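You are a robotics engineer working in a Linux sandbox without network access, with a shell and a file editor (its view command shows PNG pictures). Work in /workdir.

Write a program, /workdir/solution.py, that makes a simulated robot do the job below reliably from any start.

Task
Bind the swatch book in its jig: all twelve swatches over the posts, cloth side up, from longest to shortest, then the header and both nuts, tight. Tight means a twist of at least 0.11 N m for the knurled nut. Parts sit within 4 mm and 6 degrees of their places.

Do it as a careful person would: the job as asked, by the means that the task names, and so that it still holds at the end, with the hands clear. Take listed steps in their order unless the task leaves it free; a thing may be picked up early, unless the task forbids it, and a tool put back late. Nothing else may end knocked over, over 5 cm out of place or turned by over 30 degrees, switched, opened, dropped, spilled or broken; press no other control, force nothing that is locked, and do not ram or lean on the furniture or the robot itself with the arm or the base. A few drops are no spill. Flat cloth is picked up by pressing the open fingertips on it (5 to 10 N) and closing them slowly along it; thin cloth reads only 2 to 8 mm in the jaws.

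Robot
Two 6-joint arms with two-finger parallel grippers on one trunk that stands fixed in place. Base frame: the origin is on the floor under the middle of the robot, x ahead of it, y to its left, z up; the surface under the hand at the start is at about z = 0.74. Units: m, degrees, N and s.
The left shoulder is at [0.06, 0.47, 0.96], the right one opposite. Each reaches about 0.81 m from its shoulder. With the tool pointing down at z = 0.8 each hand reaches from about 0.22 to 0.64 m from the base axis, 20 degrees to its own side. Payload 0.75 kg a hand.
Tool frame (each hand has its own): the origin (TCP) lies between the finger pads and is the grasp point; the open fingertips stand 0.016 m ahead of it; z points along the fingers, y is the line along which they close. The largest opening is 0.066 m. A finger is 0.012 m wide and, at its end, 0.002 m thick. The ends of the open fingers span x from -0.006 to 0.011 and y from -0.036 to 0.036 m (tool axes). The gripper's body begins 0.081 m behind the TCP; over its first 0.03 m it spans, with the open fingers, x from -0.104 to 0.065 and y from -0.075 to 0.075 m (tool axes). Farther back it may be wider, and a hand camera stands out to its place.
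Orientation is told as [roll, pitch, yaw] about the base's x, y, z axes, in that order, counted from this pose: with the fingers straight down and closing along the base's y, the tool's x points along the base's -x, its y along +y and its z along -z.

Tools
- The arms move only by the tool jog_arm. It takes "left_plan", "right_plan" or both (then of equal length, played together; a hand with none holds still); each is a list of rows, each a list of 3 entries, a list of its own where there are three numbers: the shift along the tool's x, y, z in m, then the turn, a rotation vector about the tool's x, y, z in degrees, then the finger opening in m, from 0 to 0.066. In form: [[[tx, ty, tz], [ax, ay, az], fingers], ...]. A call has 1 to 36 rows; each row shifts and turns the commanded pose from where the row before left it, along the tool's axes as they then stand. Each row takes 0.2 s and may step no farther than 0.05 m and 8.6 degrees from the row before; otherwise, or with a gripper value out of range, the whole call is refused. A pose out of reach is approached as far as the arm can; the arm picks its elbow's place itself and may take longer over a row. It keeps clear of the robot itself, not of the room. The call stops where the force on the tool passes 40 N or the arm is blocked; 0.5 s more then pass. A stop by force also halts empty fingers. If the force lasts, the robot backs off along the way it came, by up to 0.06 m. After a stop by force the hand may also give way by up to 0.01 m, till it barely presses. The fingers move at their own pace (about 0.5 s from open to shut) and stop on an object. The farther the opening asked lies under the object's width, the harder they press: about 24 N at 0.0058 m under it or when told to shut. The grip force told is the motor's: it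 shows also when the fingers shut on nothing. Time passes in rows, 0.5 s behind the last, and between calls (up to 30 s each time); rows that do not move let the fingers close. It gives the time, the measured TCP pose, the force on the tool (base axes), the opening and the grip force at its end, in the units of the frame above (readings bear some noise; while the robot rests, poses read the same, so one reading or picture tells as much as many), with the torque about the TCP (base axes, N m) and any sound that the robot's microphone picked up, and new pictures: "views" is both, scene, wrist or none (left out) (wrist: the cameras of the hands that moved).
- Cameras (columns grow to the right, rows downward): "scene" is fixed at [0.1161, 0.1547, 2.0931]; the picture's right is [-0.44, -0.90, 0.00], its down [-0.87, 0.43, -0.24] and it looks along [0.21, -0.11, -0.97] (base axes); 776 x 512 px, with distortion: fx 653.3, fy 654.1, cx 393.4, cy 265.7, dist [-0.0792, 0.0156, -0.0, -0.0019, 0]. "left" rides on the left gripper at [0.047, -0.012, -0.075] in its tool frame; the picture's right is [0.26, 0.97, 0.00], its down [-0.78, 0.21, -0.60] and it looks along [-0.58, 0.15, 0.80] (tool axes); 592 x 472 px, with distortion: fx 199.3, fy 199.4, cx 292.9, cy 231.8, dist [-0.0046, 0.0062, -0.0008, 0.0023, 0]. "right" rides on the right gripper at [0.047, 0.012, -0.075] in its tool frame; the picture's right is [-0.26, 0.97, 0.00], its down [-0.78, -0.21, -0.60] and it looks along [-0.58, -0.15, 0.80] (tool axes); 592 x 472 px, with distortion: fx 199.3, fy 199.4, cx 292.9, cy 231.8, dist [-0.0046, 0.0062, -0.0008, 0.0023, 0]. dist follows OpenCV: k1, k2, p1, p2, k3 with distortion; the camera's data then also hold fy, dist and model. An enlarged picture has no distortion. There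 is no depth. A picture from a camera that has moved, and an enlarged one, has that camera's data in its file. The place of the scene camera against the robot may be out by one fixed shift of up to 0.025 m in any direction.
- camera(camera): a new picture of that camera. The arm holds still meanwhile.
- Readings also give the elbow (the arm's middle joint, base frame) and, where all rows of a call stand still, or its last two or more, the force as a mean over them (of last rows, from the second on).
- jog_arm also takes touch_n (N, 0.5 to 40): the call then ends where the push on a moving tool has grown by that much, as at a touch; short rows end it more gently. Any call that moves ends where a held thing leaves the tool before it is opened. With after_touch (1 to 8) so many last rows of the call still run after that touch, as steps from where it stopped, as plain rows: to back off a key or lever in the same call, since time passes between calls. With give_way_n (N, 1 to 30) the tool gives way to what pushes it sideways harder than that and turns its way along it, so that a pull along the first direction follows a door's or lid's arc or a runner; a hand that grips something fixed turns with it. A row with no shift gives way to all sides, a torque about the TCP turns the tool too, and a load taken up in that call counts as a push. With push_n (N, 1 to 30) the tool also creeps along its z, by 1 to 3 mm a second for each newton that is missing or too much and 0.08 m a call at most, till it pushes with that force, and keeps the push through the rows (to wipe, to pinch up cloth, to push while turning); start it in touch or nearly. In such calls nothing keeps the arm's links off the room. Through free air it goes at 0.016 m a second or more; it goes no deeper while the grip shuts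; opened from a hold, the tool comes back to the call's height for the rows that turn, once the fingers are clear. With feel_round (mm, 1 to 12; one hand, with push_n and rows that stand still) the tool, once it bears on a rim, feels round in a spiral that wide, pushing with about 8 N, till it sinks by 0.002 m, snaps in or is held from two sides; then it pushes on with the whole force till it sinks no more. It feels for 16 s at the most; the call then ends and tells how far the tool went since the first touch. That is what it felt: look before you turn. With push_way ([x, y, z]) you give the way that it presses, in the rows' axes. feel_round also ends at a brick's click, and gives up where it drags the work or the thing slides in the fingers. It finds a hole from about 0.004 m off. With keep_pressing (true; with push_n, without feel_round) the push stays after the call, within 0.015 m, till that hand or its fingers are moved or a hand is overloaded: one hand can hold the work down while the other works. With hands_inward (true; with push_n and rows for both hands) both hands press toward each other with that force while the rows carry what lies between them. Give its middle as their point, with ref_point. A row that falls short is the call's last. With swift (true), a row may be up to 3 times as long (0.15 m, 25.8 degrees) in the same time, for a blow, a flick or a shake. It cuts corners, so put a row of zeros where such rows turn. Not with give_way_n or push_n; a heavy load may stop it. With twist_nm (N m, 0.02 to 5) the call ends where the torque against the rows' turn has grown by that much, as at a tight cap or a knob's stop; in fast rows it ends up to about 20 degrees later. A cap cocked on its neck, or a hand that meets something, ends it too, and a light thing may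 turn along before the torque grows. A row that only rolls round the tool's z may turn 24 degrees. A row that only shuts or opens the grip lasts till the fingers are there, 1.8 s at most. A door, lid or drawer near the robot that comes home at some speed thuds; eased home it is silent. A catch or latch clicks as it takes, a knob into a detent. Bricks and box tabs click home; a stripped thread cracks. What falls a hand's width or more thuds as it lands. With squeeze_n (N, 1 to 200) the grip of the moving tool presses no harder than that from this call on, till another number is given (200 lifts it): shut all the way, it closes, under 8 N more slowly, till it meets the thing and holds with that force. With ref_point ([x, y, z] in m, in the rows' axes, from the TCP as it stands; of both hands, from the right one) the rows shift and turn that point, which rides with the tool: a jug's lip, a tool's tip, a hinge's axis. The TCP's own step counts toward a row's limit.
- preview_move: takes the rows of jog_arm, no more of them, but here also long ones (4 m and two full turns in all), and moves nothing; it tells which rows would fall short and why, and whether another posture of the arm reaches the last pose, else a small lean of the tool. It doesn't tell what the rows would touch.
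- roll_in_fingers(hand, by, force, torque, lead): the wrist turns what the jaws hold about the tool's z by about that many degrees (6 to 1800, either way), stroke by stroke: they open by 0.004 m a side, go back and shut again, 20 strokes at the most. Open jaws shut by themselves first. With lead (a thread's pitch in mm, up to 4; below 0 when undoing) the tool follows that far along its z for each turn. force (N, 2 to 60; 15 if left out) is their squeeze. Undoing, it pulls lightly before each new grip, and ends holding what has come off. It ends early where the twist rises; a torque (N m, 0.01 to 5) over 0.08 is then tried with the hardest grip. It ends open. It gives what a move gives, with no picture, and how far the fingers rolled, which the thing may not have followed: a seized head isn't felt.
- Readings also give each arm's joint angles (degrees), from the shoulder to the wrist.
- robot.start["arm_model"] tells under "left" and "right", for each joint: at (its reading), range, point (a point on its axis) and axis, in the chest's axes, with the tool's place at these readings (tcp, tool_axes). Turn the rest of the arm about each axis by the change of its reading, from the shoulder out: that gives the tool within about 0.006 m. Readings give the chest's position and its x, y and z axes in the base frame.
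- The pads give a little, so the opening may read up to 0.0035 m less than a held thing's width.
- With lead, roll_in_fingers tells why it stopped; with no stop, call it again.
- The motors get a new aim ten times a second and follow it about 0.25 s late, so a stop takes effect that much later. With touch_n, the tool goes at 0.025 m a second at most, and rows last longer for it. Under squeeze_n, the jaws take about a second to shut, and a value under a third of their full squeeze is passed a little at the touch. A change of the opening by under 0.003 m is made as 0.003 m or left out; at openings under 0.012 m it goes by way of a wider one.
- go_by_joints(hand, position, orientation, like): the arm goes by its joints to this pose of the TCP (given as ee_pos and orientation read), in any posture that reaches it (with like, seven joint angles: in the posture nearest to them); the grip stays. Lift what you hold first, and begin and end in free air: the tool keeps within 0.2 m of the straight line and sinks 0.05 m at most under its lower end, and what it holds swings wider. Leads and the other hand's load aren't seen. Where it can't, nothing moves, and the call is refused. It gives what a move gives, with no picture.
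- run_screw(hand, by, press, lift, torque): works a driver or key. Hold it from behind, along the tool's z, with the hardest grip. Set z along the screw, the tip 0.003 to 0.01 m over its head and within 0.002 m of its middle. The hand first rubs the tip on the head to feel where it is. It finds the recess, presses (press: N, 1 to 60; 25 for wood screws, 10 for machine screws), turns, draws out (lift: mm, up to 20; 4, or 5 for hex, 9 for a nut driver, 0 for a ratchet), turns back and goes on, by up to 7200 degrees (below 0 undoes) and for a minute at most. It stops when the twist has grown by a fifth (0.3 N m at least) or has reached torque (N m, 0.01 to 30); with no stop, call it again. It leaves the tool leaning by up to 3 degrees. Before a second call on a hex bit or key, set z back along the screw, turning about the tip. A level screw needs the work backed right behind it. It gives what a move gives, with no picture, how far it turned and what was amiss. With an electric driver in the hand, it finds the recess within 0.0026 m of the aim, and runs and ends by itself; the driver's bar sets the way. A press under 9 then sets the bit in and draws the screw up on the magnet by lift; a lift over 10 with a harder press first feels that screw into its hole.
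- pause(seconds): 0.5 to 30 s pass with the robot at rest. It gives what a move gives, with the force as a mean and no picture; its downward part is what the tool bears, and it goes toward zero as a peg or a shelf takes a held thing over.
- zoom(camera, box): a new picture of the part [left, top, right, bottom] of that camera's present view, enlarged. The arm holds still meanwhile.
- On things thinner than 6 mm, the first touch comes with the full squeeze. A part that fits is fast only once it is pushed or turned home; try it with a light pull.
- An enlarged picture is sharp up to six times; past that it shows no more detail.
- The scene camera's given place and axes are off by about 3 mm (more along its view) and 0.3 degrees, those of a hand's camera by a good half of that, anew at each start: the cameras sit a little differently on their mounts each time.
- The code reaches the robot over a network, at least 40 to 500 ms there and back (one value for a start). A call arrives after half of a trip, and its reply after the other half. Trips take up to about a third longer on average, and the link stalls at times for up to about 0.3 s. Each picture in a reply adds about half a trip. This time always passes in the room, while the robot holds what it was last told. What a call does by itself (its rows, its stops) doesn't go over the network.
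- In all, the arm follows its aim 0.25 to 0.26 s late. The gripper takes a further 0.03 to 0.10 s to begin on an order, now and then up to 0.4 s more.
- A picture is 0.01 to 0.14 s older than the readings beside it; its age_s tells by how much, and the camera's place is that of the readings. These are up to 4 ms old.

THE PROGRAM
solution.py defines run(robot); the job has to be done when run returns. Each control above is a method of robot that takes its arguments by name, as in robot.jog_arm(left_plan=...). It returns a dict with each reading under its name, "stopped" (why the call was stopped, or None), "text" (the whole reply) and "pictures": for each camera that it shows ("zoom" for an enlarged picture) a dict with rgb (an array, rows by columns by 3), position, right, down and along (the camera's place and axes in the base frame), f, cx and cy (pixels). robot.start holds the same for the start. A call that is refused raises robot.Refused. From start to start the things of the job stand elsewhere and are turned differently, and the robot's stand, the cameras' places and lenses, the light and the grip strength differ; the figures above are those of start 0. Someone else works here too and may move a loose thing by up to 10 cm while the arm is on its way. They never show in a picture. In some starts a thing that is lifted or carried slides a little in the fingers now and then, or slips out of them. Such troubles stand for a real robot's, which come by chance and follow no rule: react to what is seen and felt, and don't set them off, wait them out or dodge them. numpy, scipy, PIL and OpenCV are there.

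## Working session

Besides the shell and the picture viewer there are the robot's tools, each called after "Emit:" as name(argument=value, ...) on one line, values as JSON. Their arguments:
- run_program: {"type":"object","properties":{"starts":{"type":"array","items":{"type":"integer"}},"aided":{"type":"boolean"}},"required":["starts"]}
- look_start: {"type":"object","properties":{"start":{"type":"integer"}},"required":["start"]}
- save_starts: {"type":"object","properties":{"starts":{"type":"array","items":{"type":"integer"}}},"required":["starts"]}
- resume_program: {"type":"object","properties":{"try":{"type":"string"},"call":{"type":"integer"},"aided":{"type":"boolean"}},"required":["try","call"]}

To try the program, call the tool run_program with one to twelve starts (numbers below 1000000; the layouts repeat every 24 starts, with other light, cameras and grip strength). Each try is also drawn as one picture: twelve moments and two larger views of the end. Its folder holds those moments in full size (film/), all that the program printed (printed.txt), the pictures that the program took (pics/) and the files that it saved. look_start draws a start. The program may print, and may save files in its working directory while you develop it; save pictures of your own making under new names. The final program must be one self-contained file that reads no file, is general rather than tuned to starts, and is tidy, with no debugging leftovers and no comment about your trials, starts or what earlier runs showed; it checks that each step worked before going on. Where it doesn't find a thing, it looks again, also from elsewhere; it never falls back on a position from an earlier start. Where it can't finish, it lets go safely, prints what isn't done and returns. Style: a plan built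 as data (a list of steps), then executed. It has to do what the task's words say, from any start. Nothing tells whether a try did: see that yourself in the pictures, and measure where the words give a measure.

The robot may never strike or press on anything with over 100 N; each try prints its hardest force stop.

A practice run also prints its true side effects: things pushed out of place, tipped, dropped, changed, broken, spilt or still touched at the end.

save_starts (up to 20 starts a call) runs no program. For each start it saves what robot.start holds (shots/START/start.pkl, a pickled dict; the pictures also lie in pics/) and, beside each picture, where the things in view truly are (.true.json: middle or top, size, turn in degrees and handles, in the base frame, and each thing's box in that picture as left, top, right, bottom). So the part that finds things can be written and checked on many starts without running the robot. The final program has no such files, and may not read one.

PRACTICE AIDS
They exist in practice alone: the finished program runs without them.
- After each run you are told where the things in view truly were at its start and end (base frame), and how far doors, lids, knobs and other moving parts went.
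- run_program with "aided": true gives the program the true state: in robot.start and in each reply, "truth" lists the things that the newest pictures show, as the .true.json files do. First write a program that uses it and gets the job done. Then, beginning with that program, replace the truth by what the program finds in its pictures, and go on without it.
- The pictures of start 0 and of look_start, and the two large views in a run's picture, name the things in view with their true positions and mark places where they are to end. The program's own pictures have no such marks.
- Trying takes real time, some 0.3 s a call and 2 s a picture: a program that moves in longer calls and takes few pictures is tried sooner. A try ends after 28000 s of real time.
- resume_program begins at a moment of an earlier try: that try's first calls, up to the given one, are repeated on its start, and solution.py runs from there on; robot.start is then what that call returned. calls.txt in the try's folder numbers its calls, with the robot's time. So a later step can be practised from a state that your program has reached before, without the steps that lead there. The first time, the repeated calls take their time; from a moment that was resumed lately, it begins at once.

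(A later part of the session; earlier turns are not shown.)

```bash
cd /workdir; cat src/d_parts.py; cat dev/show.py; python3 dev/show.py 040_154:56
```

```text
# ---------------------------------------------------------------- the parts and how they look

CLEARLY, LEAST_MERIT = 0.85, {"swatch": 0.7, "header": 0.55, "nut": 0.7}


@dataclass(eq=False)
class Part:
    kind: str                 # "swatch", "header" or "nut"
    name: str
    length: float
    thick: float
    post: float = 0.0         # a nut's place across the book
    T: np.ndarray = None      # where it was last seen, None if that is not known
    placed: bool = False
    tint: np.ndarray = None   # a swatch's colour against the table's
    missed_at: np.ndarray = None          # where a hand's camera has looked for it in vain
    to_go: float = 0.0        # how far a nut on its post has yet to run down, by the count of its turns

    def corners(self, grow=0.0):
        if self.kind == "nut":
            outline = arc((0, 0, 0), NUT_RADIUS + grow, 12)[:, :2]
        else:
            outline = [(x, y) for x in (HEAD + grow, HEAD - self.length - grow) for y in (-WIDTH / 2 - grow, WIDTH / 2 + grow)]
        return np.array([(x, y, z) for x, y in outline for z in (0, -self.thick)])

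    def footprint(self):
        low, high = self.corners().min(0), self.corners().max(0)
        return np.array([(x, y, 0) for x in np.linspace(low[0], high[0], int(self.length / 0.008) + 2) for y in np.linspace(low[1], high[1], 7)])

    def middle(self):
        return np.array([0 if self.kind == "nut" else HEAD - self.length / 2, 0, 0])

    def toppled(self):
        return self.kind == "nut" and tilt(self.T) > 45 * DEG


def pitched(angle):
    """A turn of a part's frame that lowers its tail."""
    return frame(turn((0, -angle, 0)))


def nut_at(T, lying, yaw=0.0):
    """The pose of a nut with the same middle as at T, turned by yaw: standing, or lying with its foot toward its heading."""
    return level(*apply(T, FOOT / 2), heading(T) + yaw) @ pitched(90 * DEG * lying) @ shift(*-FOOT / 2)


def box_outline(front, back, half, sides="fblr", z=0.0):
    """The front, back, left and right edge of a level rectangle."""
    edges = []
    for name, a, b, outward in (("f", (front, -half), (front, half), (1, 0, 0)), ("b", (back, -half), (back, half), (-1, 0, 0)),
                                ("l", (back, half), (front, half), (0, 1, 0)), ("r", (back, -half), (front, -half), (0, -1, 0))):
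        if name in sides:
            a, b = np.r_[a, z], np.r_[b, z]
            inset, count = 0.002 * unit(b - a), int(np.clip(np.linalg.norm(b - a) / 0.003, 6, 30))
            edges.append(line(a + inset, b - inset, outward, count))
    return np.vstack(edges)


def hole_rims(radius):
    return np.vstack([arc((0, y, 0), radius, 12, outward=-1) for y in (-HOLE_Y, HOLE_Y)])


def eye_in(view, T):
    return apply(inv(T), view.T[:3, 3])


def cloth_colour(view, T):
    return view.colour(T, np.linspace(-0.044, -0.018, 9), np.linspace(-0.022, 0.022, 15))


def swatch_edges(view, part, T):
    """Its holes, the outline of its head, and the sides, the tail and the front edge of its cloth."""
    cloth, tail = likeness(cloth_colour(view, T)), HEAD - part.length
    groups = [(hole_rims(SWATCH_HOLE), whiteness, 0.0001), (box_outline(HEAD, -HEAD, WIDTH / 2, "flr"), whiteness, 0.0001)]
    groups += [(box_outline(-HEAD, tail, WIDTH / 2, sides), cloth, rough) for sides, rough in (("lr", 0.0003), ("b", 0.001), ("f", 0.0002))]
    return lambda pose: groups


def header_edges(view, part, T):
    """Its holes, the far edges of its top, and the upper and lower edges of the sides in view."""
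    colour, box = view.colour(T, np.linspace(-0.008, 0.009, 7), np.linspace(-0.013, 0.013, 9)), (HEAD, HEAD - part.length, WIDTH / 2)
    x, y, _ = eye_in(view, T)
    near = [name for name, facing in zip("fblr", (x > box[0], x < box[1], y > box[2], y < -box[2])) if facing]
    groups = [(hole_rims(HEADER_HOLE), likeness(colour), 0.0001), (box_outline(*box, set("fblr") - set(near)), likeness(colour), 0.0001)]
    if near:
        groups += [(box_outline(*box, near), brightness, 0.0001), (box_outline(*box, near, BEVEL - part.thick), likeness(colour, 0.2), 0.0005)]
    return lambda pose: groups


def cylinder_sides(eye, centre, radius, top, bottom, count):
    """The two lines along which an upright cylinder turns away from the eye."""
    to_eye = eye[:2] - centre
    middle, half = np.arctan2(to_eye[1], to_eye[0]), np.arccos(min(radius / np.linalg.norm(to_eye), 1))
    rays = [np.array([np.cos(middle + s * half), np.sin(middle + s * half), 0]) for s in (-1, 1)]
    return np.vstack([line(np.r_[centre, top] + radius * r, np.r_[centre, bottom] + radius * r, r, count) for r in rays]), middle, half


def nut_edges(view, part, T):
    """The rim of its top, and its sides with the rim of its foot; of a face that is turned away only the near part."""
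    def groups(pose):
        eye = eye_in(view, pose)
        sides, middle, half = cylinder_sides(eye, np.zeros(2), NUT_RADIUS, -0.003, -NUT_HEIGHT + 0.003, 7)

        def rim(z, radius, count, faced):
            reach = np.pi if faced else 0.6 * half
            return arc((0, 0, z), radius, count, start=middle - reach, span=2 * reach)
        top = rim(0, NUT_RADIUS if eye[2] > 0.5 else NUT_CROWN, 24, eye[2] > 0.005)
        foot = rim(-NUT_HEIGHT, NUT_FOOT, 14, eye[2] < -NUT_HEIGHT - 0.005)
        return [(top, any_colour, 0.0001), (np.vstack([sides, foot]), any_colour, 0.0002)]
    return groups


def tip_edges(view):
    def groups(pose):
        sides, middle, _ = cylinder_sides(eye_in(view, pose), np.zeros(2), POST_RADIUS - 0.0001, -0.0015, -0.008, 10)
        return [(arc((0, 0, 0), POST_CROWN, 10, start=middle + np.pi - 1.3, span=2.6), any_colour, 0.00005), (sides, any_colour, 0.0001),
                (arc((0, 0, 0), POST_CROWN, 8, start=middle - 1.3, span=2.6), any_colour, 0.0001)]
    return groups


def edges_of(view, part, T):
    return {"swatch": swatch_edges, "header": header_edges, "nut": nut_edges}[part.kind](view, part, T)


def fit_part(view, part, start, doubt, search, prior=None):
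    """Fits a part's model. That tells nothing for a flat part seen edge-on, or for a nut of which only a rim shows."""
    fit = fit_pose(view, edges_of(view, part, start), start, doubt, search, prior)
    telling = fit.seen[1] > 0.25 if part.kind == "nut" else unit(eye_in(view, fit.T))[2] > np.sin(9 * DEG)
    return replace(fit, support=fit.support * telling)


def locate(view, part, expected, doubt, reach):
    """Fits a part that may be as far as reach from where it is expected."""
    starts = [expected] + align(view, edges_of(view, part, expected), expected, reach)
    return max((fit_part(view, part, start, doubt, 0.0015, expected) for start in starts), key=merit)


def best_pose(view, part, guesses, reach):
    """Tries pairs of a pose and its doubt, asking more of each later one; gives the best fit's pose, None if none will do."""
    best, least = None, LEAST_MERIT[part.kind]
    for T, doubt in guesses:
        fit = locate(view, part, T, doubt, reach)
        note("    fit", part.name, "%.2f" % merit(fit), dshow(gap(T, fit.T)), fit.seen.round(2), fit.support.round(2))
        if merit(fit) > CLEARLY:
            return fit.T
        if merit(fit) > least:
            best, least = fit.T, merit(fit)
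        least += 0.008
    return best


def right_way_round(view, T):
    """The pose of a lying nut, end for end if the end that faces the camera shows so: only the foot has a hole."""
    facing = unit(eye_in(view, T) - FOOT / 2)[2]
    centre = FOOT * (facing < 0)
    face, hole = (np.concatenate([brightness(view.sample(view.project(arc(centre, r, 24)[:, :3], T))) for r in radii])
                  for radii in ((0.0048, 0.0058), (0.001, 0.002, 0.0028)))
    holed = np.percentile(hole, 20) < 0.6 * np.percentile(face, 30)
    note("  end", "%.2f" % facing, np.percentile(hole, [5, 20, 50]).round(), np.percentile(face, [10, 30, 50]).round(), holed)
    return nut_at(T, True, np.pi * (abs(facing) > 0.2 and holed == (facing > 0)))


def convincing(fit, least=0.6):
    """Whether the first two groups of edges, which tell what the thing is, were both found."""
    return bool(np.all(fit.seen[:2] > 0.35) and np.all(fit.support[:2] > least))


def fit_tip(view, header, y):
    """The place of the tip of the post that stands out of this hole of the header; None if it does not show."""
    middle = levelled(header) @ shift(0, y, TIP_ABOVE_HEADER)
    away = unit((middle[:3, 3] - view.T[:3, 3]) * (1, 1, 0))
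    fits = [fit_pose(view, tip_edges(view), shift(*(along * away + aside * np.cross(UP, away))) @ middle,
                     [0.001, 0.001, 0.0002, 1e-4, 1e-4, 1e-4], 0.0005, middle)
            for along in (-0.001, 0, 0.001) for aside in (-0.0005, 0.0005)]
    best = max(fits, key=merit)
    note("  tip", mm(gap(middle, best.T)[:3]), best.seen.round(2), best.support.round(2))
    return best.T[:3, 3] if merit(best) > 0.72 and np.linalg.norm(gap(middle, best.T)[:2]) < 0.0025 else None


def sight_post(view, tip, reach):
    """How far to the left and up a post appears from this tip, found by its thread; None if it does not show."""
    grain, eye = 0.0001, eye_in(view, tip)
    upright = tip @ frame(turn((0, 90 * DEG, 0)))
    downs, lefts = np.arange(-0.002, 0.025, grain), np.arange(-0.006 - reach, 0.006 + reach, grain)
    values, seen, _ = view.patch(upright, downs, lefts)
    grey = values.mean(2)

    def along_post(img, top, bottom):
        rows = (downs > top) & (downs < bottom)
        return (img * seen)[rows].sum(0) / np.maximum(seen[rows].sum(0), 20)

    def beside(profile, offset):
        return [ndimage.shift(profile, side * offset / grain, order=1) for side in (-1, 1)]
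    ripple = ndimage.uniform_filter1d(grey, 10, axis=1)
    ripple = abs(ndimage.gaussian_filter1d(ripple, 1.5, axis=0) - ndimage.uniform_filter1d(ripple, 10, axis=0))
    ripple = ndimage.uniform_filter1d(along_post(np.tanh(ripple / 4), 0.004, 0.01), 45)
    edge = np.linalg.norm(ndimage.gaussian_filter(values, (8, 1.2, 0), order=(0, 1, 0)), axis=2)
    edge = along_post(np.tanh(edge / 6), 0.003, 0.025)
    radius = POST_RADIUS * np.hypot(*eye[:2]) / abs(eye[0]) - 0.00005
    score = np.sqrt(np.prod(beside(edge, radius), axis=0)) + ripple - np.mean(beside(ripple, 0.0052), axis=0)
    column = np.argmax(score * (abs(lefts) < reach))
    middle = abs(lefts - lefts[column]) < 0.0018
    shade = ndimage.uniform_filter1d(values[:, middle].mean(1), 20, axis=0)
    rough = ndimage.uniform_filter1d(abs(ndimage.gaussian_filter(grey, (1.2, 3), order=(1, 0)))[:, middle].mean(1), 20)
    step = np.linalg.norm(np.roll(shade, 10, axis=0) - np.roll(shade, -10, axis=0), axis=1) / np.sqrt(3)
    fall = (step + 4 * np.roll(rough, 8) - 12 * np.roll(rough, -14)) * ndimage.minimum_filter1d(seen[:, middle].all(1), 30)
    expected = THREAD_LENGTH + POST_RADIUS * eye[2] / np.hypot(*eye[:2])
    row = np.argmax(fall * (abs(downs - expected) < reach))
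    note("   post score %.2f fall %.0f" % (score[column], fall[row]))
    return None if score[column] < 0.45 or fall[row] < 12 else (lefts[column], expected - downs[row])


def fit_posts(view, posts, reach):
    """The pose of the posts' tips near the given one; None unless both show."""
    rows, sighted = list(np.diag(1 / np.array([0.002, 0.003, 0.001]))), [0, 0, 0]
    for y in (-HOLE_Y, HOLE_Y):
        tip = posts @ shift(y=y)
        found, eye = sight_post(view, tip, reach), eye_in(view, tip) + THREAD_LENGTH * UP
        if found is None:
            return None
        rows += [np.array([-eye[1] / eye[0], 1, 0]) / 0.0001, np.array([-eye[2] / eye[0], 0, 1]) / 0.0003]
        sighted += [found[0] / 0.0001, found[1] / 0.0003]
    offset, strain = np.linalg.lstsq(np.array(rows), sighted, rcond=None)[:2]
    return posts @ shift(*offset) if strain[0] < 40 else None


# ---------------------------------------------------------------- searching a level plane in a picture

CELL = 0.001


def doubt_of(depth, slope):
    """The doubt about a pose that a search has found."""
    return [0.03, 0.03, depth, slope, slope, 0.1]


def span(middle, half):
    return np.arange(middle - half, middle + half, CELL)


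def find_heads(view, z, xs, ys):
    """Poses of white heads with two holes; which way each points is left open."""
    values, seen, points = view.patch(shift(z=z), xs, ys)
    white = cv2.GaussianBlur(whiteness(values), (0, 0), 0.8)
    ring = np.min([np.roll(white, (round(6.2 * np.cos(a)), round(6.2 * np.sin(a))), (0, 1)) for a in np.arange(8) * np.pi / 4], axis=0)
    holes = peaks(cv2.GaussianBlur((ring - white) / (ring + 20) * seen * (ring > 70), (0, 0), 0.8), 0.08, 3)
    places, levels = points[tuple(holes.T)], ring[tuple(holes.T)]
    heads = []
    for i, j in np.argwhere(np.triu(abs(np.linalg.norm(places[:, None] - places, axis=2) - 2 * HOLE_Y) < 0.006)):
        across = places[i] - places[j]
        T = level(*(places[i] + places[j]) / 2, np.arctan2(-across[0], across[1]))
        between, shown, _ = view.patch(T, np.linspace(-0.008, 0.008, 9), np.linspace(-0.012, 0.012, 13))
        if shown.mean() > 0.6 and np.percentile(whiteness(between[shown]), 3) > 0.8 * min(levels[i], levels[j]):
            red, _, blue = np.median(between[shown], axis=0)
            if blue < 1.2 * red:
                heads.append(T)
    return heads


def cloth_length(view, T):
    """The length of a swatch with this head: as far as the first step in colour behind it."""
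    xs = -np.arange(0.02, 0.19, CELL / 2)
    values = view.patch(T, xs, np.linspace(-0.025, 0.025, 26))[0]
    values = ndimage.uniform_filter(values, (2, 5, 1))
    step = np.median(np.linalg.norm(values[6:] - values[:-6], axis=2), axis=1)
    first = np.argmax(step > 14 + 2 * np.median(step[:40]))
    return HEAD - xs[3 + first + np.argmax(step[first:first + 6])]


def find_swatches(view, z, xs, ys, doubt):
    """Pose and length of each swatch that lies cloth side up, the clearest first."""
    fits, found = [], []
    for head in find_heads(view, z, xs, ys):
        ways = [fit_part(view, Part("swatch", "", max(cloth_length(view, T), SWATCH_LENGTHS[-1]), SWATCH_THICK), T, doubt, 0.002)
                for T in (head, head @ level(0, 0, 0, np.pi))]
        fits.append(max(ways, key=lambda fit: fit.support[2] + 0.3 * fit.support[3]))
    for fit in sorted(fits, key=lambda fit: -fit.support.sum()):
        length = cloth_length(view, fit.T)
        new = all(np.linalg.norm(gap(fit.T, T)[:2]) > 0.02 for T, _ in found)
        if new and convincing(fit, 0.7) and fit.support[2] > 0.4 and length > 0.05:
            found.append((fit.T, length))
    return found


def rectangles(score, points, length, width, yaws, white=None):
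    """For each yaw, how well a rectangle can stand out from a band around it, and the pose of its middle; the best first.

    With a map of whiteness, the front end of the rectangle is the head of a swatch.
    """
    reach = int(np.hypot(length, width) / 2 / CELL) + 8
    x, y = np.mgrid[-reach:reach + 1, -reach:reach + 1] * CELL

    def mean(values, *regions):
        kernel = sum(sign * region / region.sum() for sign, region in zip((1, -1), regions))
        return cv2.filter2D(np.float32(values), -1, np.float32(kernel), borderType=cv2.BORDER_CONSTANT)
    found = []
    for yaw in yaws:
        ahead = x * np.cos(yaw) + y * np.sin(yaw)
        out = np.maximum(abs(ahead) - length / 2, abs(y * np.cos(yaw) - x * np.sin(yaw)) - width / 2)
        head = (out < 0) & (ahead > length / 2 - 2 * HEAD) & (white is not None)
        match = mean(score, (out < 0) & ~head, (out > 0) & (out < 0.006))
        if head.any():
            match = (2 * match + mean(white, head)) / 3
        at = np.unravel_index(np.argmax(match), match.shape)
        found.append((match[at], level(*points[at], yaw)))
    return sorted(found, key=lambda pair: -pair[0])


def navy(ratio):
    """How much a colour, given as its ratio to the table's, is that of the book's covers."""
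    red, green, blue = np.moveaxis(ratio, -1, 0)
    tint = (blue - red) / (blue + red + 0.05)
    return np.clip((tint - 0.08) / 0.1, 0, 1) * (tint < 0.5) * (green > 0.25) * (green < 1.2) * (green < 0.9 * blue) * (green > red)


def find_header(view, part, table, z, xs, ys, doubt):
    values, seen, points = view.patch(shift(z=z), xs, ys)
    match, T = rectangles(navy(values / table) * seen, points, part.length, WIDTH, np.arange(0, 180, 7.5) * DEG)[0]
    if match < 0.35:
        return None

    def lettering(pose):
        return np.percentile(view.patch(pose, span(-0.018, 0.006), span(0, 0.013))[0][..., 0], 90)
    T = max((T @ level(0, 0, 0, yaw) @ shift(*-part.middle()) for yaw in (0, np.pi)), key=lettering)
    fit = fit_part(view, part, T, doubt, 0.003)
    return fit.T if convincing(fit, 0.5) else None


def find_nuts(view, table, z, xs, ys, doubt, most):
    values, seen, points = view.patch(shift(z=z), xs, ys)
    red, green, blue = np.moveaxis(values / table, -1, 0)
    brass = np.maximum(np.clip(((green - blue) / (green + blue + 0.05) - 0.12) / 0.15, 0, 1) * (red > 0.7 * green) * (green > 0.7),
                       np.clip((green - 1.55) / 0.2, 0, 1)) * seen
    radius = np.hypot(*np.mgrid[-15:16, -15:16]) * CELL
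    top, ring = radius < NUT_RADIUS - CELL, (radius > NUT_RADIUS + CELL) & (radius < 0.015)
    score = cv2.filter2D(np.float32(brass), -1, np.float32(top / top.sum() - ring / ring.sum()))
    nuts, nut = [], Part("nut", "", 2 * NUT_RADIUS, NUT_HEIGHT)
    for at in peaks(score, 0.35, 8, 30):
        fit = fit_part(view, nut, level(*points[tuple(at)]), doubt[:3] + [1e-4] * 3, 0.002)
        inner, outer = (view.sample(view.project(arc((0, 0, 0), r, 24)[:, :3], fit.T)) for r in (0.005, 0.0105))
        contrast = np.percentile(np.linalg.norm(inner - outer, axis=1), 15) / np.linalg.norm(table)
        nuts.append((score[tuple(at)] + fit.support[0] + 2 * min(contrast, 0.3), fit.T))
    return [T for quality, T in sorted(nuts, key=lambda found: -found[0])[:most] if quality > 1.75]


"""show.py run:call[:kind[:k]] ... -> /tmp/m.png with the k-th locate() of these calls, run anew (green expected, red result)"""
import sys; sys.path.insert(0,'/workdir/dev')
from fits import *
out=[]
for a in sys.argv[1:]:
    a=a.split(':'); run=glob.glob('runs/'+a[0].replace('_','_start'))[0]; fs=pics(run)
    L=[it for it in items(run) if it['name']=='locate' and it['n']==int(a[1]) and (len(a)<3 or it['part'][0]==a[2])]
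    it=L[int(a[3]) if len(a)>3 else 0]
    v=view_of(run,it,fs); part=Part(*it['part']); f=locate(v,part,*it['a'],**it['k'])
    print(':'.join(a),dshow(gap(it['a'][0],f.T)),f.seen,f.support)
    im=draw(v,part,[it['a'][0],f.T]); cv2.putText(im,':'.join(a),(5,20),0,.6,(255,255,0),2); out.append(im)
save(grid(out,3 if len(out)>4 else 2),scale=.85 if len(out)>4 else 1)
040_154:56 [0.  0.1 0.6] [0.7 0.2 0. ] [0.29 0.36] [1.  0.7]
```

```bash
cd /workdir; cat src/b_view.py; grep -n "==\|!!!!" runs/040_start154/notes.txt | cut -c1-200 | head -90
```

```text
# ---------------------------------------------------------------- pictures and model fitting

class View:
    """A picture with its camera."""

    def __init__(self, picture):
        self.img = picture["rgb"].astype(np.float32)
        self.height, self.width = self.img.shape[:2]
        self.focal = np.array([picture["f"], picture.get("fy", picture["f"])])
        self.centre = np.array([picture["cx"], picture["cy"]])
        self.dist = np.array(picture.get("dist", np.zeros(5)), float)
        axes = np.array([picture["right"], picture["down"], picture["along"]]).T
        self.T = frame(Rotation.from_matrix(axes).as_matrix(), picture["position"])
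        self.covered = np.zeros((self.height, self.width), np.uint8)

    def pixels(self, local):
        depth = np.maximum(local[..., 2], 1e-3)
        x, y = local[..., 0] / depth, local[..., 1] / depth
        k1, k2, p1, p2, k3 = self.dist
        r = np.minimum(x * x + y * y, 5)
        g = 1 + k1 * r + k2 * r * r + k3 * r ** 3
        bent = [x * g + 2 * p1 * x * y + p2 * (r + 2 * x * x), y * g + p1 * (r + 2 * y * y) + 2 * p2 * x * y]
        return np.stack(bent, -1) * self.focal + self.centre

    def project(self, points, T=np.eye(4)):
        return self.pixels(apply(inv(self.T) @ T, points))

    def scale(self, point):
        """Pixels to the metre at a point."""
        return self.focal[0] / max(apply(inv(self.T), point)[2], 1e-3)

    def shows(self, uv, margin=2):
        u, v = uv[..., 0], uv[..., 1]
        inside = (u > margin) & (u < self.width - 1 - margin) & (v > margin) & (v < self.height - 1 - margin)
        rows, cols = np.clip(v, 0, self.height - 1).astype(int), np.clip(u, 0, self.width - 1).astype(int)
        return inside & (self.covered[rows, cols] == 0)

    def sample(self, uv):
        grid = np.asarray(uv, np.float32).reshape(len(uv), -1, 2)
        values = cv2.remap(self.img, grid[..., 0], grid[..., 1], cv2.INTER_LINEAR, borderMode=cv2.BORDER_REPLICATE)
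        return values.reshape(np.shape(uv)[:-1] + (3,))

    def cover(self, points, T=np.eye(4), margin=0.0):
        """Marks the outline of a convex body, as far as it lies before the camera, as hiding what is behind it."""
        local, near = apply(inv(self.T) @ T, points), 0.01
        front, back = local[local[:, 2] > near, None], local[local[:, 2] <= near]
        cuts = front + (back - front) * (near - front[..., 2:]) / (back[:, 2:] - front[..., 2:])
        if len(front):
            hull = cv2.convexHull(np.clip(self.pixels(np.vstack([front[:, 0], *cuts])), -30000, 30000).round().astype(np.int32))
            cv2.fillConvexPoly(self.covered, hull, 1)
            if margin >= 1:
                cv2.polylines(self.covered, [hull], True, 1, int(2 * margin))

    def patch(self, T, xs, ys):
        """The picture on a grid in a pose's xy plane, where it is seen, and the grid's points."""
        grid = np.stack(list(np.meshgrid(xs, ys, indexing="ij")) + [np.zeros((len(xs), len(ys)))], -1)
        local = apply(inv(self.T) @ T, grid)
        uv = self.pixels(local)
        return self.sample(uv), self.shows(uv) & (local[..., 2] > 0.02), apply(T, grid)

    def colour(self, T, xs, ys):
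        values, seen, _ = self.patch(T, xs, ys)
        return np.median(values[seen], axis=0) if seen.sum() >= 3 else None


def whiteness(rgb):
    return rgb.min(-1)


def brightness(rgb):
    return rgb.mean(-1)


def darkness(rgb):
    return -rgb.mean(-1)


def any_colour(rgb):
    return rgb


def likeness(colour, shade=1.0):
    """A channel that is highest for this colour, also where it is dimmed down to that share."""
    def channel(rgb):
        light = np.clip(rgb @ colour / (colour @ colour + 1), shade, 1)[..., None] if shade < 1 else 1
        return -np.linalg.norm(rgb - light * colour, axis=-1) / np.sqrt(3)
    return any_colour if colour is None else channel


def line(a, b, outward, count):
    """Edge samples, one to a row: place, tangent, outward direction."""
    a, b = np.array(a, float), np.array(b, float)
    along = (np.arange(count)[:, None] + 0.5) / count
    return np.c_[a + along * (b - a), np.tile(unit(b - a), (count, 1)), np.tile(outward, (count, 1))]


def arc(centre, radius, count, outward=1, start=0.0, span=2 * np.pi):
    angle = start + (np.arange(count) + 0.5) * span / count
    ray = np.c_[np.cos(angle), np.sin(angle), np.zeros(count)]
    return np.c_[np.array(centre) + radius * ray, np.cross(UP, ray), outward * ray]


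def project_edges(view, edges, local):
    """Place, tangent and outward normal of each edge sample in the picture."""
    uv = view.pixels(apply(local, edges[:, :3]))
    along = unit(view.pixels(apply(local, edges[:, :3] + 1e-4 * edges[:, 3:6])) - uv)
    normal = np.c_[-along[:, 1], along[:, 0]]
    outward = view.pixels(apply(local, edges[:, :3] + 1e-4 * edges[:, 6:9])) - uv
    return uv, along, normal * np.where((outward * normal).sum(1) < 0, -1, 1)[:, None]


def find_edges(view, edges, local, reach, channel):
    """Looks across each edge sample for a fall of the channel (for any step, if it has colours)."""
    uv, along, normal = project_edges(view, edges, local)
    steps = np.arange(-reach - 2, reach + 2.01, 0.5)
    across = uv[:, None] + steps[None, :, None] * normal[:, None]
    profile = channel(sum(view.sample(across + k * along[:, None]) for k in (-1.5, 0, 1.5)) / 3)
    fall = profile[:, :-2] - profile[:, 2:]
    fall = (fall[:, :-2] + 2 * fall[:, 1:-1] + fall[:, 2:]) / 4
    if fall.ndim == 3:
        fall = np.linalg.norm(fall, axis=2) / np.sqrt(3)
    steps = steps[2:-2]
    peak = np.argmax((fall * np.exp(-0.5 * (steps / reach) ** 2))[:, 1:-1], axis=1) + 1
    a, b, c = (fall[np.arange(len(peak)), peak + k] for k in (-1, 0, 1))
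    offset = steps[peak] + 0.5 * np.clip(0.5 * (a - c) / np.minimum(a - 2 * b + c, -1e-6), -1, 1)
    found = uv + offset[:, None] * normal
    seen = view.shows(uv) & view.shows(found)
    return found, normal, seen, np.clip((b - 1.5) / 5, 0, 1)


def peaks(score, least, apart, most=400):
    score = np.float32(score)
    found = np.argwhere((score == cv2.dilate(score, np.ones((2 * apart + 1,) * 2))) & (score > least))
    return found[np.argsort(-score[tuple(found.T)])][:most]


def align(view, groups, start, reach):
    """The pose, moved across the line of sight to the two places where its edges best meet those of the picture."""
    local = inv(view.T) @ start
    shrink = min(1 / (0.0005 * view.scale(start[:3, 3])), 1.0)
    small = cv2.resize(view.img, None, fx=shrink, fy=shrink, interpolation=cv2.INTER_AREA)
    half = int(reach * view.scale(start[:3, 3]) * shrink) + 1
    offsets = np.mgrid[-half:half + 1, -half:half + 1][::-1]
    score = -0.15 * (offsets ** 2).sum(0) / half ** 2
    for edges, channel, _ in groups(start):
        values = np.float32(channel(small)).reshape(small.shape[:2] + (-1,))
        slopes = np.stack([ndimage.gaussian_filter(values, (1, 1, 0), order=order) for order in ((0, 1, 0), (1, 0, 0))], -1)
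        slopes = np.pad(slopes, [(half, half)] * 2 + [(0, 0)] * 2)
        uv, normals = project_edges(view, edges, local)[::2]
        for (u, v), normal in zip(((uv + 0.5) * shrink).astype(int)[view.shows(uv)], normals[view.shows(uv)]):
            fall = -slopes[v:v + 2 * half + 1, u:u + 2 * half + 1] @ normal
            fall = fall[..., 0] if fall.shape[2] == 1 else np.linalg.norm(fall, axis=2) / np.sqrt(3)
            score += cv2.dilate(np.tanh(fall / 3), np.ones((3, 3))) / len(edges)
    best = (peaks(cv2.GaussianBlur(score, (0, 0), 1), -1, 3, 2)[:, ::-1] - half) / shrink
    return [view.T @ shift(*(offset / view.focal * local[2, 3])) @ local for offset in best]


@dataclass
class Fit:
    T: np.ndarray
    seen: np.ndarray          # for each group of edges, the share that the picture shows
    support: np.ndarray       # the share of those that lie on an edge of the picture
    worth: np.ndarray         # and how much that tells: rough edges count less


def merit(fit):
    """The share of a model's edges in view that were found."""
    return fit.support @ (fit.seen * fit.worth) / max(fit.seen @ fit.worth, 0.8)


def fit_pose(view, groups, start, doubt, search, prior=None):
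    """Moves a model till its edges lie on those of the picture.

    groups(pose) lists (edges, channel, roughness); doubt is that of the prior pose along and about
    its axes; search is how far from the start the edges are looked for. As blur moves an edge
    toward its dark side, each group may also swell or shrink a little.
    """
    to_camera = inv(view.T)
    local = to_camera @ start
    anchor = local if prior is None else to_camera @ prior
    scale = view.scale(start[:3, 3])
    member = np.vstack([np.tile(row, (len(e), 1)) for row, (e, _, _) in zip(np.eye(len(groups(start))), groups(start))])
    swell = np.zeros(member.shape[1])
    firmness = 1 / np.r_[doubt, swell + 0.4] ** 2
    for reach in np.geomspace(max(search * scale, 3.0), max(2.0, 0.0005 * scale), 5):
        sets = groups(view.T @ local)
        points = np.vstack([e[:, :3] for e, _, _ in sets])
        parts = [find_edges(view, e, local, reach, channel) for e, channel, _ in sets]
        found, normal, seen, clear = (np.concatenate(column) for column in zip(*parts))
        noise = member @ [np.hypot(0.4, rough * scale) for _, _, rough in sets]

        def misses(pose):
            return ((view.pixels(apply(pose, points)) - found) * normal).sum(1) + member @ swell
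        slope = np.c_[np.array([(misses(nudge(local, 1e-5 * d)) - misses(local)) / 1e-5 for d in np.eye(6)]).T, member]
        for _ in range(4):
            miss = misses(local)
            trust = seen * clear / (1 + (miss / np.hypot(reach / 4, noise)) ** 2) ** 2 / noise ** 2
            weight = slope.T @ (trust[:, None] * slope) + np.diag(firmness)
            step = -np.linalg.solve(weight, slope.T @ (trust * miss) + firmness * np.r_[gap(anchor, local), swell])
            local, swell = nudge(local, step[:6]), swell + step[6:]
    good = seen & (clear > 0.3) & (abs(misses(local)) < 2 * noise + 0.3)
    worth = np.sqrt([0.0002 / max(rough, 0.0002) for _, _, rough in sets])
    return Fit(view.T @ local, seen @ member / member.sum(0), good @ member / np.maximum(seen @ member, 1), worth)


1:0 t0 ==== STEP take the arms out of the camera's view 0
2:2 t4 ==== STEP find the parts 0
3:9 t4 ==== STEP locate the left hand 0
14:27 t54 ==== STEP locate the right hand 0
25:46 t97 ==== STEP look the table over 0
26:54 t103 ==== STEP clear the ground round the jig 0
27:54 t103 == LEG the left nut left cost 14.0 lean 51 [622.6  78.3 756. ] yaw 0.0 tilt [ 0. -0.] STOP [704. 320. 756.] yaw -60.0 tilt [0. 0.]
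47:56 t125 ==== STEP put swatch 1 over the posts 0
48:56 t125 == LEG swatch 1 left cost 11.2 lean 35 [478.2 -66.4 759. ] yaw 9.9 tilt [0. 0.] 
69:64 t141 !!!! Trouble('swatch 1 is not to be seen in the fingers')
145:86 t176 ==== STEP put swatch 1 over the posts 1
146:86 t176 == LEG swatch 1 left cost 13.3 lean 35 [469.  -35.1 759. ] yaw 21.7 tilt [0. 0.] 
167:94 t198 !!!! Trouble('swatch 1 is not to be seen in the fingers')
243:117 t230 ==== STEP put swatch 1 over the posts 2
244:117 t230 == LEG swatch 1 left cost 10.9 lean 20 [453.6   1.3 759. ] yaw 33.7 tilt [0. 0.] 
265:125 t253 !!!! Trouble('swatch 1 is not to be seen in the fingers')
340:147 t290 ==== STEP put swatch 1 over the posts 3
341:147 t290 == LEG swatch 1 left cost 1.5 lean 10 [439.6  14.4 759. ] yaw 38.3 tilt [-4.4  1.1] 
344:149 t309 == LEG swatch 1 left cost 1.0 lean 10 [438.8  16.4 767.9] yaw 38.0 tilt [-9.9  1.7] 
388:179 t350 ==== STEP put swatch 2 over the posts 0
390:181 t354 == LEG swatch 2 left cost 0.8 lean 15 [465.6 391.6 759. ] yaw 14.2 tilt [-0.1 -0.1] 
432:209 t395 ==== STEP put swatch 3 over the posts 0
433:209 t395 == LEG the header left cost 1.9 lean 0 [365.9 102.6 750. ] yaw -20.1 tilt [0. 0.] STOP [368. 451. 750.] yaw -90.0 tilt [0. 0.]
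447:225 t431 == LEG swatch 3 right cost 0.9 lean 5 [ 485.5 -157.5  759. ] yaw 10.0 tilt [-0.  0.] STOP [336.6 -41.8 745. ] yaw -75.0 tilt [0. 0.]
461:242 t467 == LEG swatch 3 left cost 0.8 lean 15 [337.8 -42.  744.5] yaw -75.3 tilt [0. 0.] 
503:271 t514 ==== STEP put swatch 4 over the posts 0
504:271 t514 == LEG swatch 4 left cost 0.9 lean 15 [476.8 303.7 759. ] yaw 13.8 tilt [ 0. -0.] 
544:299 t553 ==== STEP put swatch 5 over the posts 0
545:299 t553 == LEG swatch 5 right cost 1.1 lean 5 [ 490.3 -245.6  759. ] yaw 9.7 tilt [0. 0.] STOP [342.  -32.2 745. ] yaw -75.0 tilt [0. 0.]
561:316 t588 == LEG swatch 5 left cost 1.0 lean 20 [342.3 -32.  745. ] yaw -74.6 tilt [0. 0.] 
602:344 t634 ==== STEP put swatch 6 over the posts 0
603:344 t634 == LEG swatch 6 left cost 1.0 lean 20 [487.9 215.9 759. ] yaw 13.7 tilt [-0.  0.] 
642:371 t671 ==== STEP put swatch 7 over the posts 0
643:371 t671 == LEG swatch 7 right cost 1.9 lean 25 [ 638.1 -130.7  759. ] yaw 9.9 tilt [0.1 0. ] STOP [364.   0. 745.] yaw -0.0 tilt [0. 0.]
657:388 t706 == LEG swatch 7 left cost 1.1 lean 20 [362.6   1.7 745.4] yaw 0.6 tilt [0. 0.] 
693:415 t748 ==== STEP put swatch 8 over the posts 0
694:415 t748 == LEG swatch 8 left cost 1.2 lean 20 [627.3 340.4 759. ] yaw 13.8 tilt [ 0. -0.] 
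730:441 t784 ==== STEP put swatch 9 over the posts 0
731:441 t784 == LEG swatch 9 right cost 2.8 lean 30 [613.1 -45.5 759. ] yaw 10.3 tilt [ 0.1 -0.1] STOP [368.8   8.8 745. ] yaw 15.0 tilt [0. 0.]
745:458 t819 == LEG swatch 9 left cost 1.4 lean 20 [369.8  11.7 745.5] yaw 14.3 tilt [0. 0.] 
802:505 t897 ==== STEP put swatch 10 over the posts 0
803:505 t897 == LEG swatch 10 right cost 1.8 lean 15 [ 638.4 -220.   759. ] yaw 9.7 tilt [-0.  0.] STOP [365.   0. 745.] yaw -0.0 tilt [0. 0.]
817:522 t932 == LEG swatch 10 left cost 1.5 lean 25 [364.3   0.1 745.1] yaw 0.3 tilt [0. 0.] 
933:597 t1077 ==== STEP put swatch 11 over the posts 0
934:597 t1077 == LEG swatch 11 left cost 1.6 lean 25 [591.9 422.4 759. ] yaw 13.8 tilt [ 0. -0.] 
979:621 t1115 ==== STEP put swatch 12 over the posts 0
980:621 t1115 == LEG swatch 12 left cost 1.7 lean 25 [628.7 250.3 759. ] yaw 13.8 tilt [0. 0.] 
1013:643 t1147 ==== STEP put the header over the posts 0
1014:643 t1147 == LEG the header left cost 2.0 lean 25 [369.  451.2 749.5] yaw -89.8 tilt [0. 0.] 
1077:665 t1188 ==== STEP screw the left nut down 0
1078:665 t1188 !!!! Trouble('no hand can bring the left nut to the posts')
1079:675 t1200 ==== STEP screw the left nut down 1
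1080:675 t1200 !!!! Trouble('no hand can bring the left nut to the posts')
1081:682 t1200 ==== STEP screw the left nut down 2
1082:682 t1200 !!!! Trouble('no hand can bring the left nut to the posts')
1083:689 t1200 ==== STEP screw the left nut down 3
1084:689 t1200 !!!! Trouble('no hand can bring the left nut to the posts')
1085:696 t1200 ==== STEP screw the left nut down 4
1086:696 t1200 !!!! Trouble('no hand can bring the left nut to the posts')
1087:703 t1200 ==== STEP tighten the left nut 0
1088:703 t1200 !!!! Trouble('no hand can bring the left nut to the posts')
1089:710 t1200 ==== STEP tighten the left nut 1
1090:710 t1200 !!!! Trouble('no hand can bring the left nut to the posts')
1091:717 t1200 ==== STEP tighten the left nut 2
1092:717 t1200 !!!! Trouble('no hand can bring the left nut to the posts')
1093:724 t1200 ==== STEP tighten the left nut 3
1094:724 t1200 !!!! Trouble('no hand can bring the left nut to the posts')
1095:731 t1200 ==== STEP tighten the left nut 4
1096:731 t1200 !!!! Trouble('no hand can bring the left nut to the posts')
1097:738 t1200 ==== STEP screw the right nut down 0
1098:738 t1200 == LEG the right nut right cost 3.2 lean 45 [ 722.4 -195.8  756. ] yaw 0.0 tilt [-0.  0.] STOP [ 360. -140.  756.] yaw 120.0 tilt [0. 0.]
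1128:754 t1326 == LEG the right nut left cost 1.3 lean 36 [ 360.4 -139.5  757.7] yaw 120.0 tilt [0. 0.] 
1303:923 t1679 ==== STEP tighten the right nut 0
1364:981 t1763 ==== STEP retighten the left nut 0
1365:981 t1763 !!!! Trouble('no hand can bring the left nut to the posts')
1366:991 t1775 ==== STEP retighten the left nut 1
1367:991 t1775 !!!! Trouble('no hand can bring the left nut to the posts')
1368:998 t1775 ==== STEP retighten the left nut 2
1369:998 t1775 !!!! Trouble('no hand can bring the left nut to the posts')
1370:1005 t1775 ==== STEP retighten the left nut 3
1371:1005 t1775 !!!! Trouble('no hand can bring the left nut to the posts')
1372:1012 t1775 ==== STEP retighten the left nut 4
1373:1012 t1775 !!!! Trouble('no hand can bring the left nut to the posts')
1374:1019 t1775 ==== STEP retighten the right nut 0
1442:1084 t1918 ==== STEP check the book 0
1443:1092 t1924 ==== STEP take the hands clear 0
```

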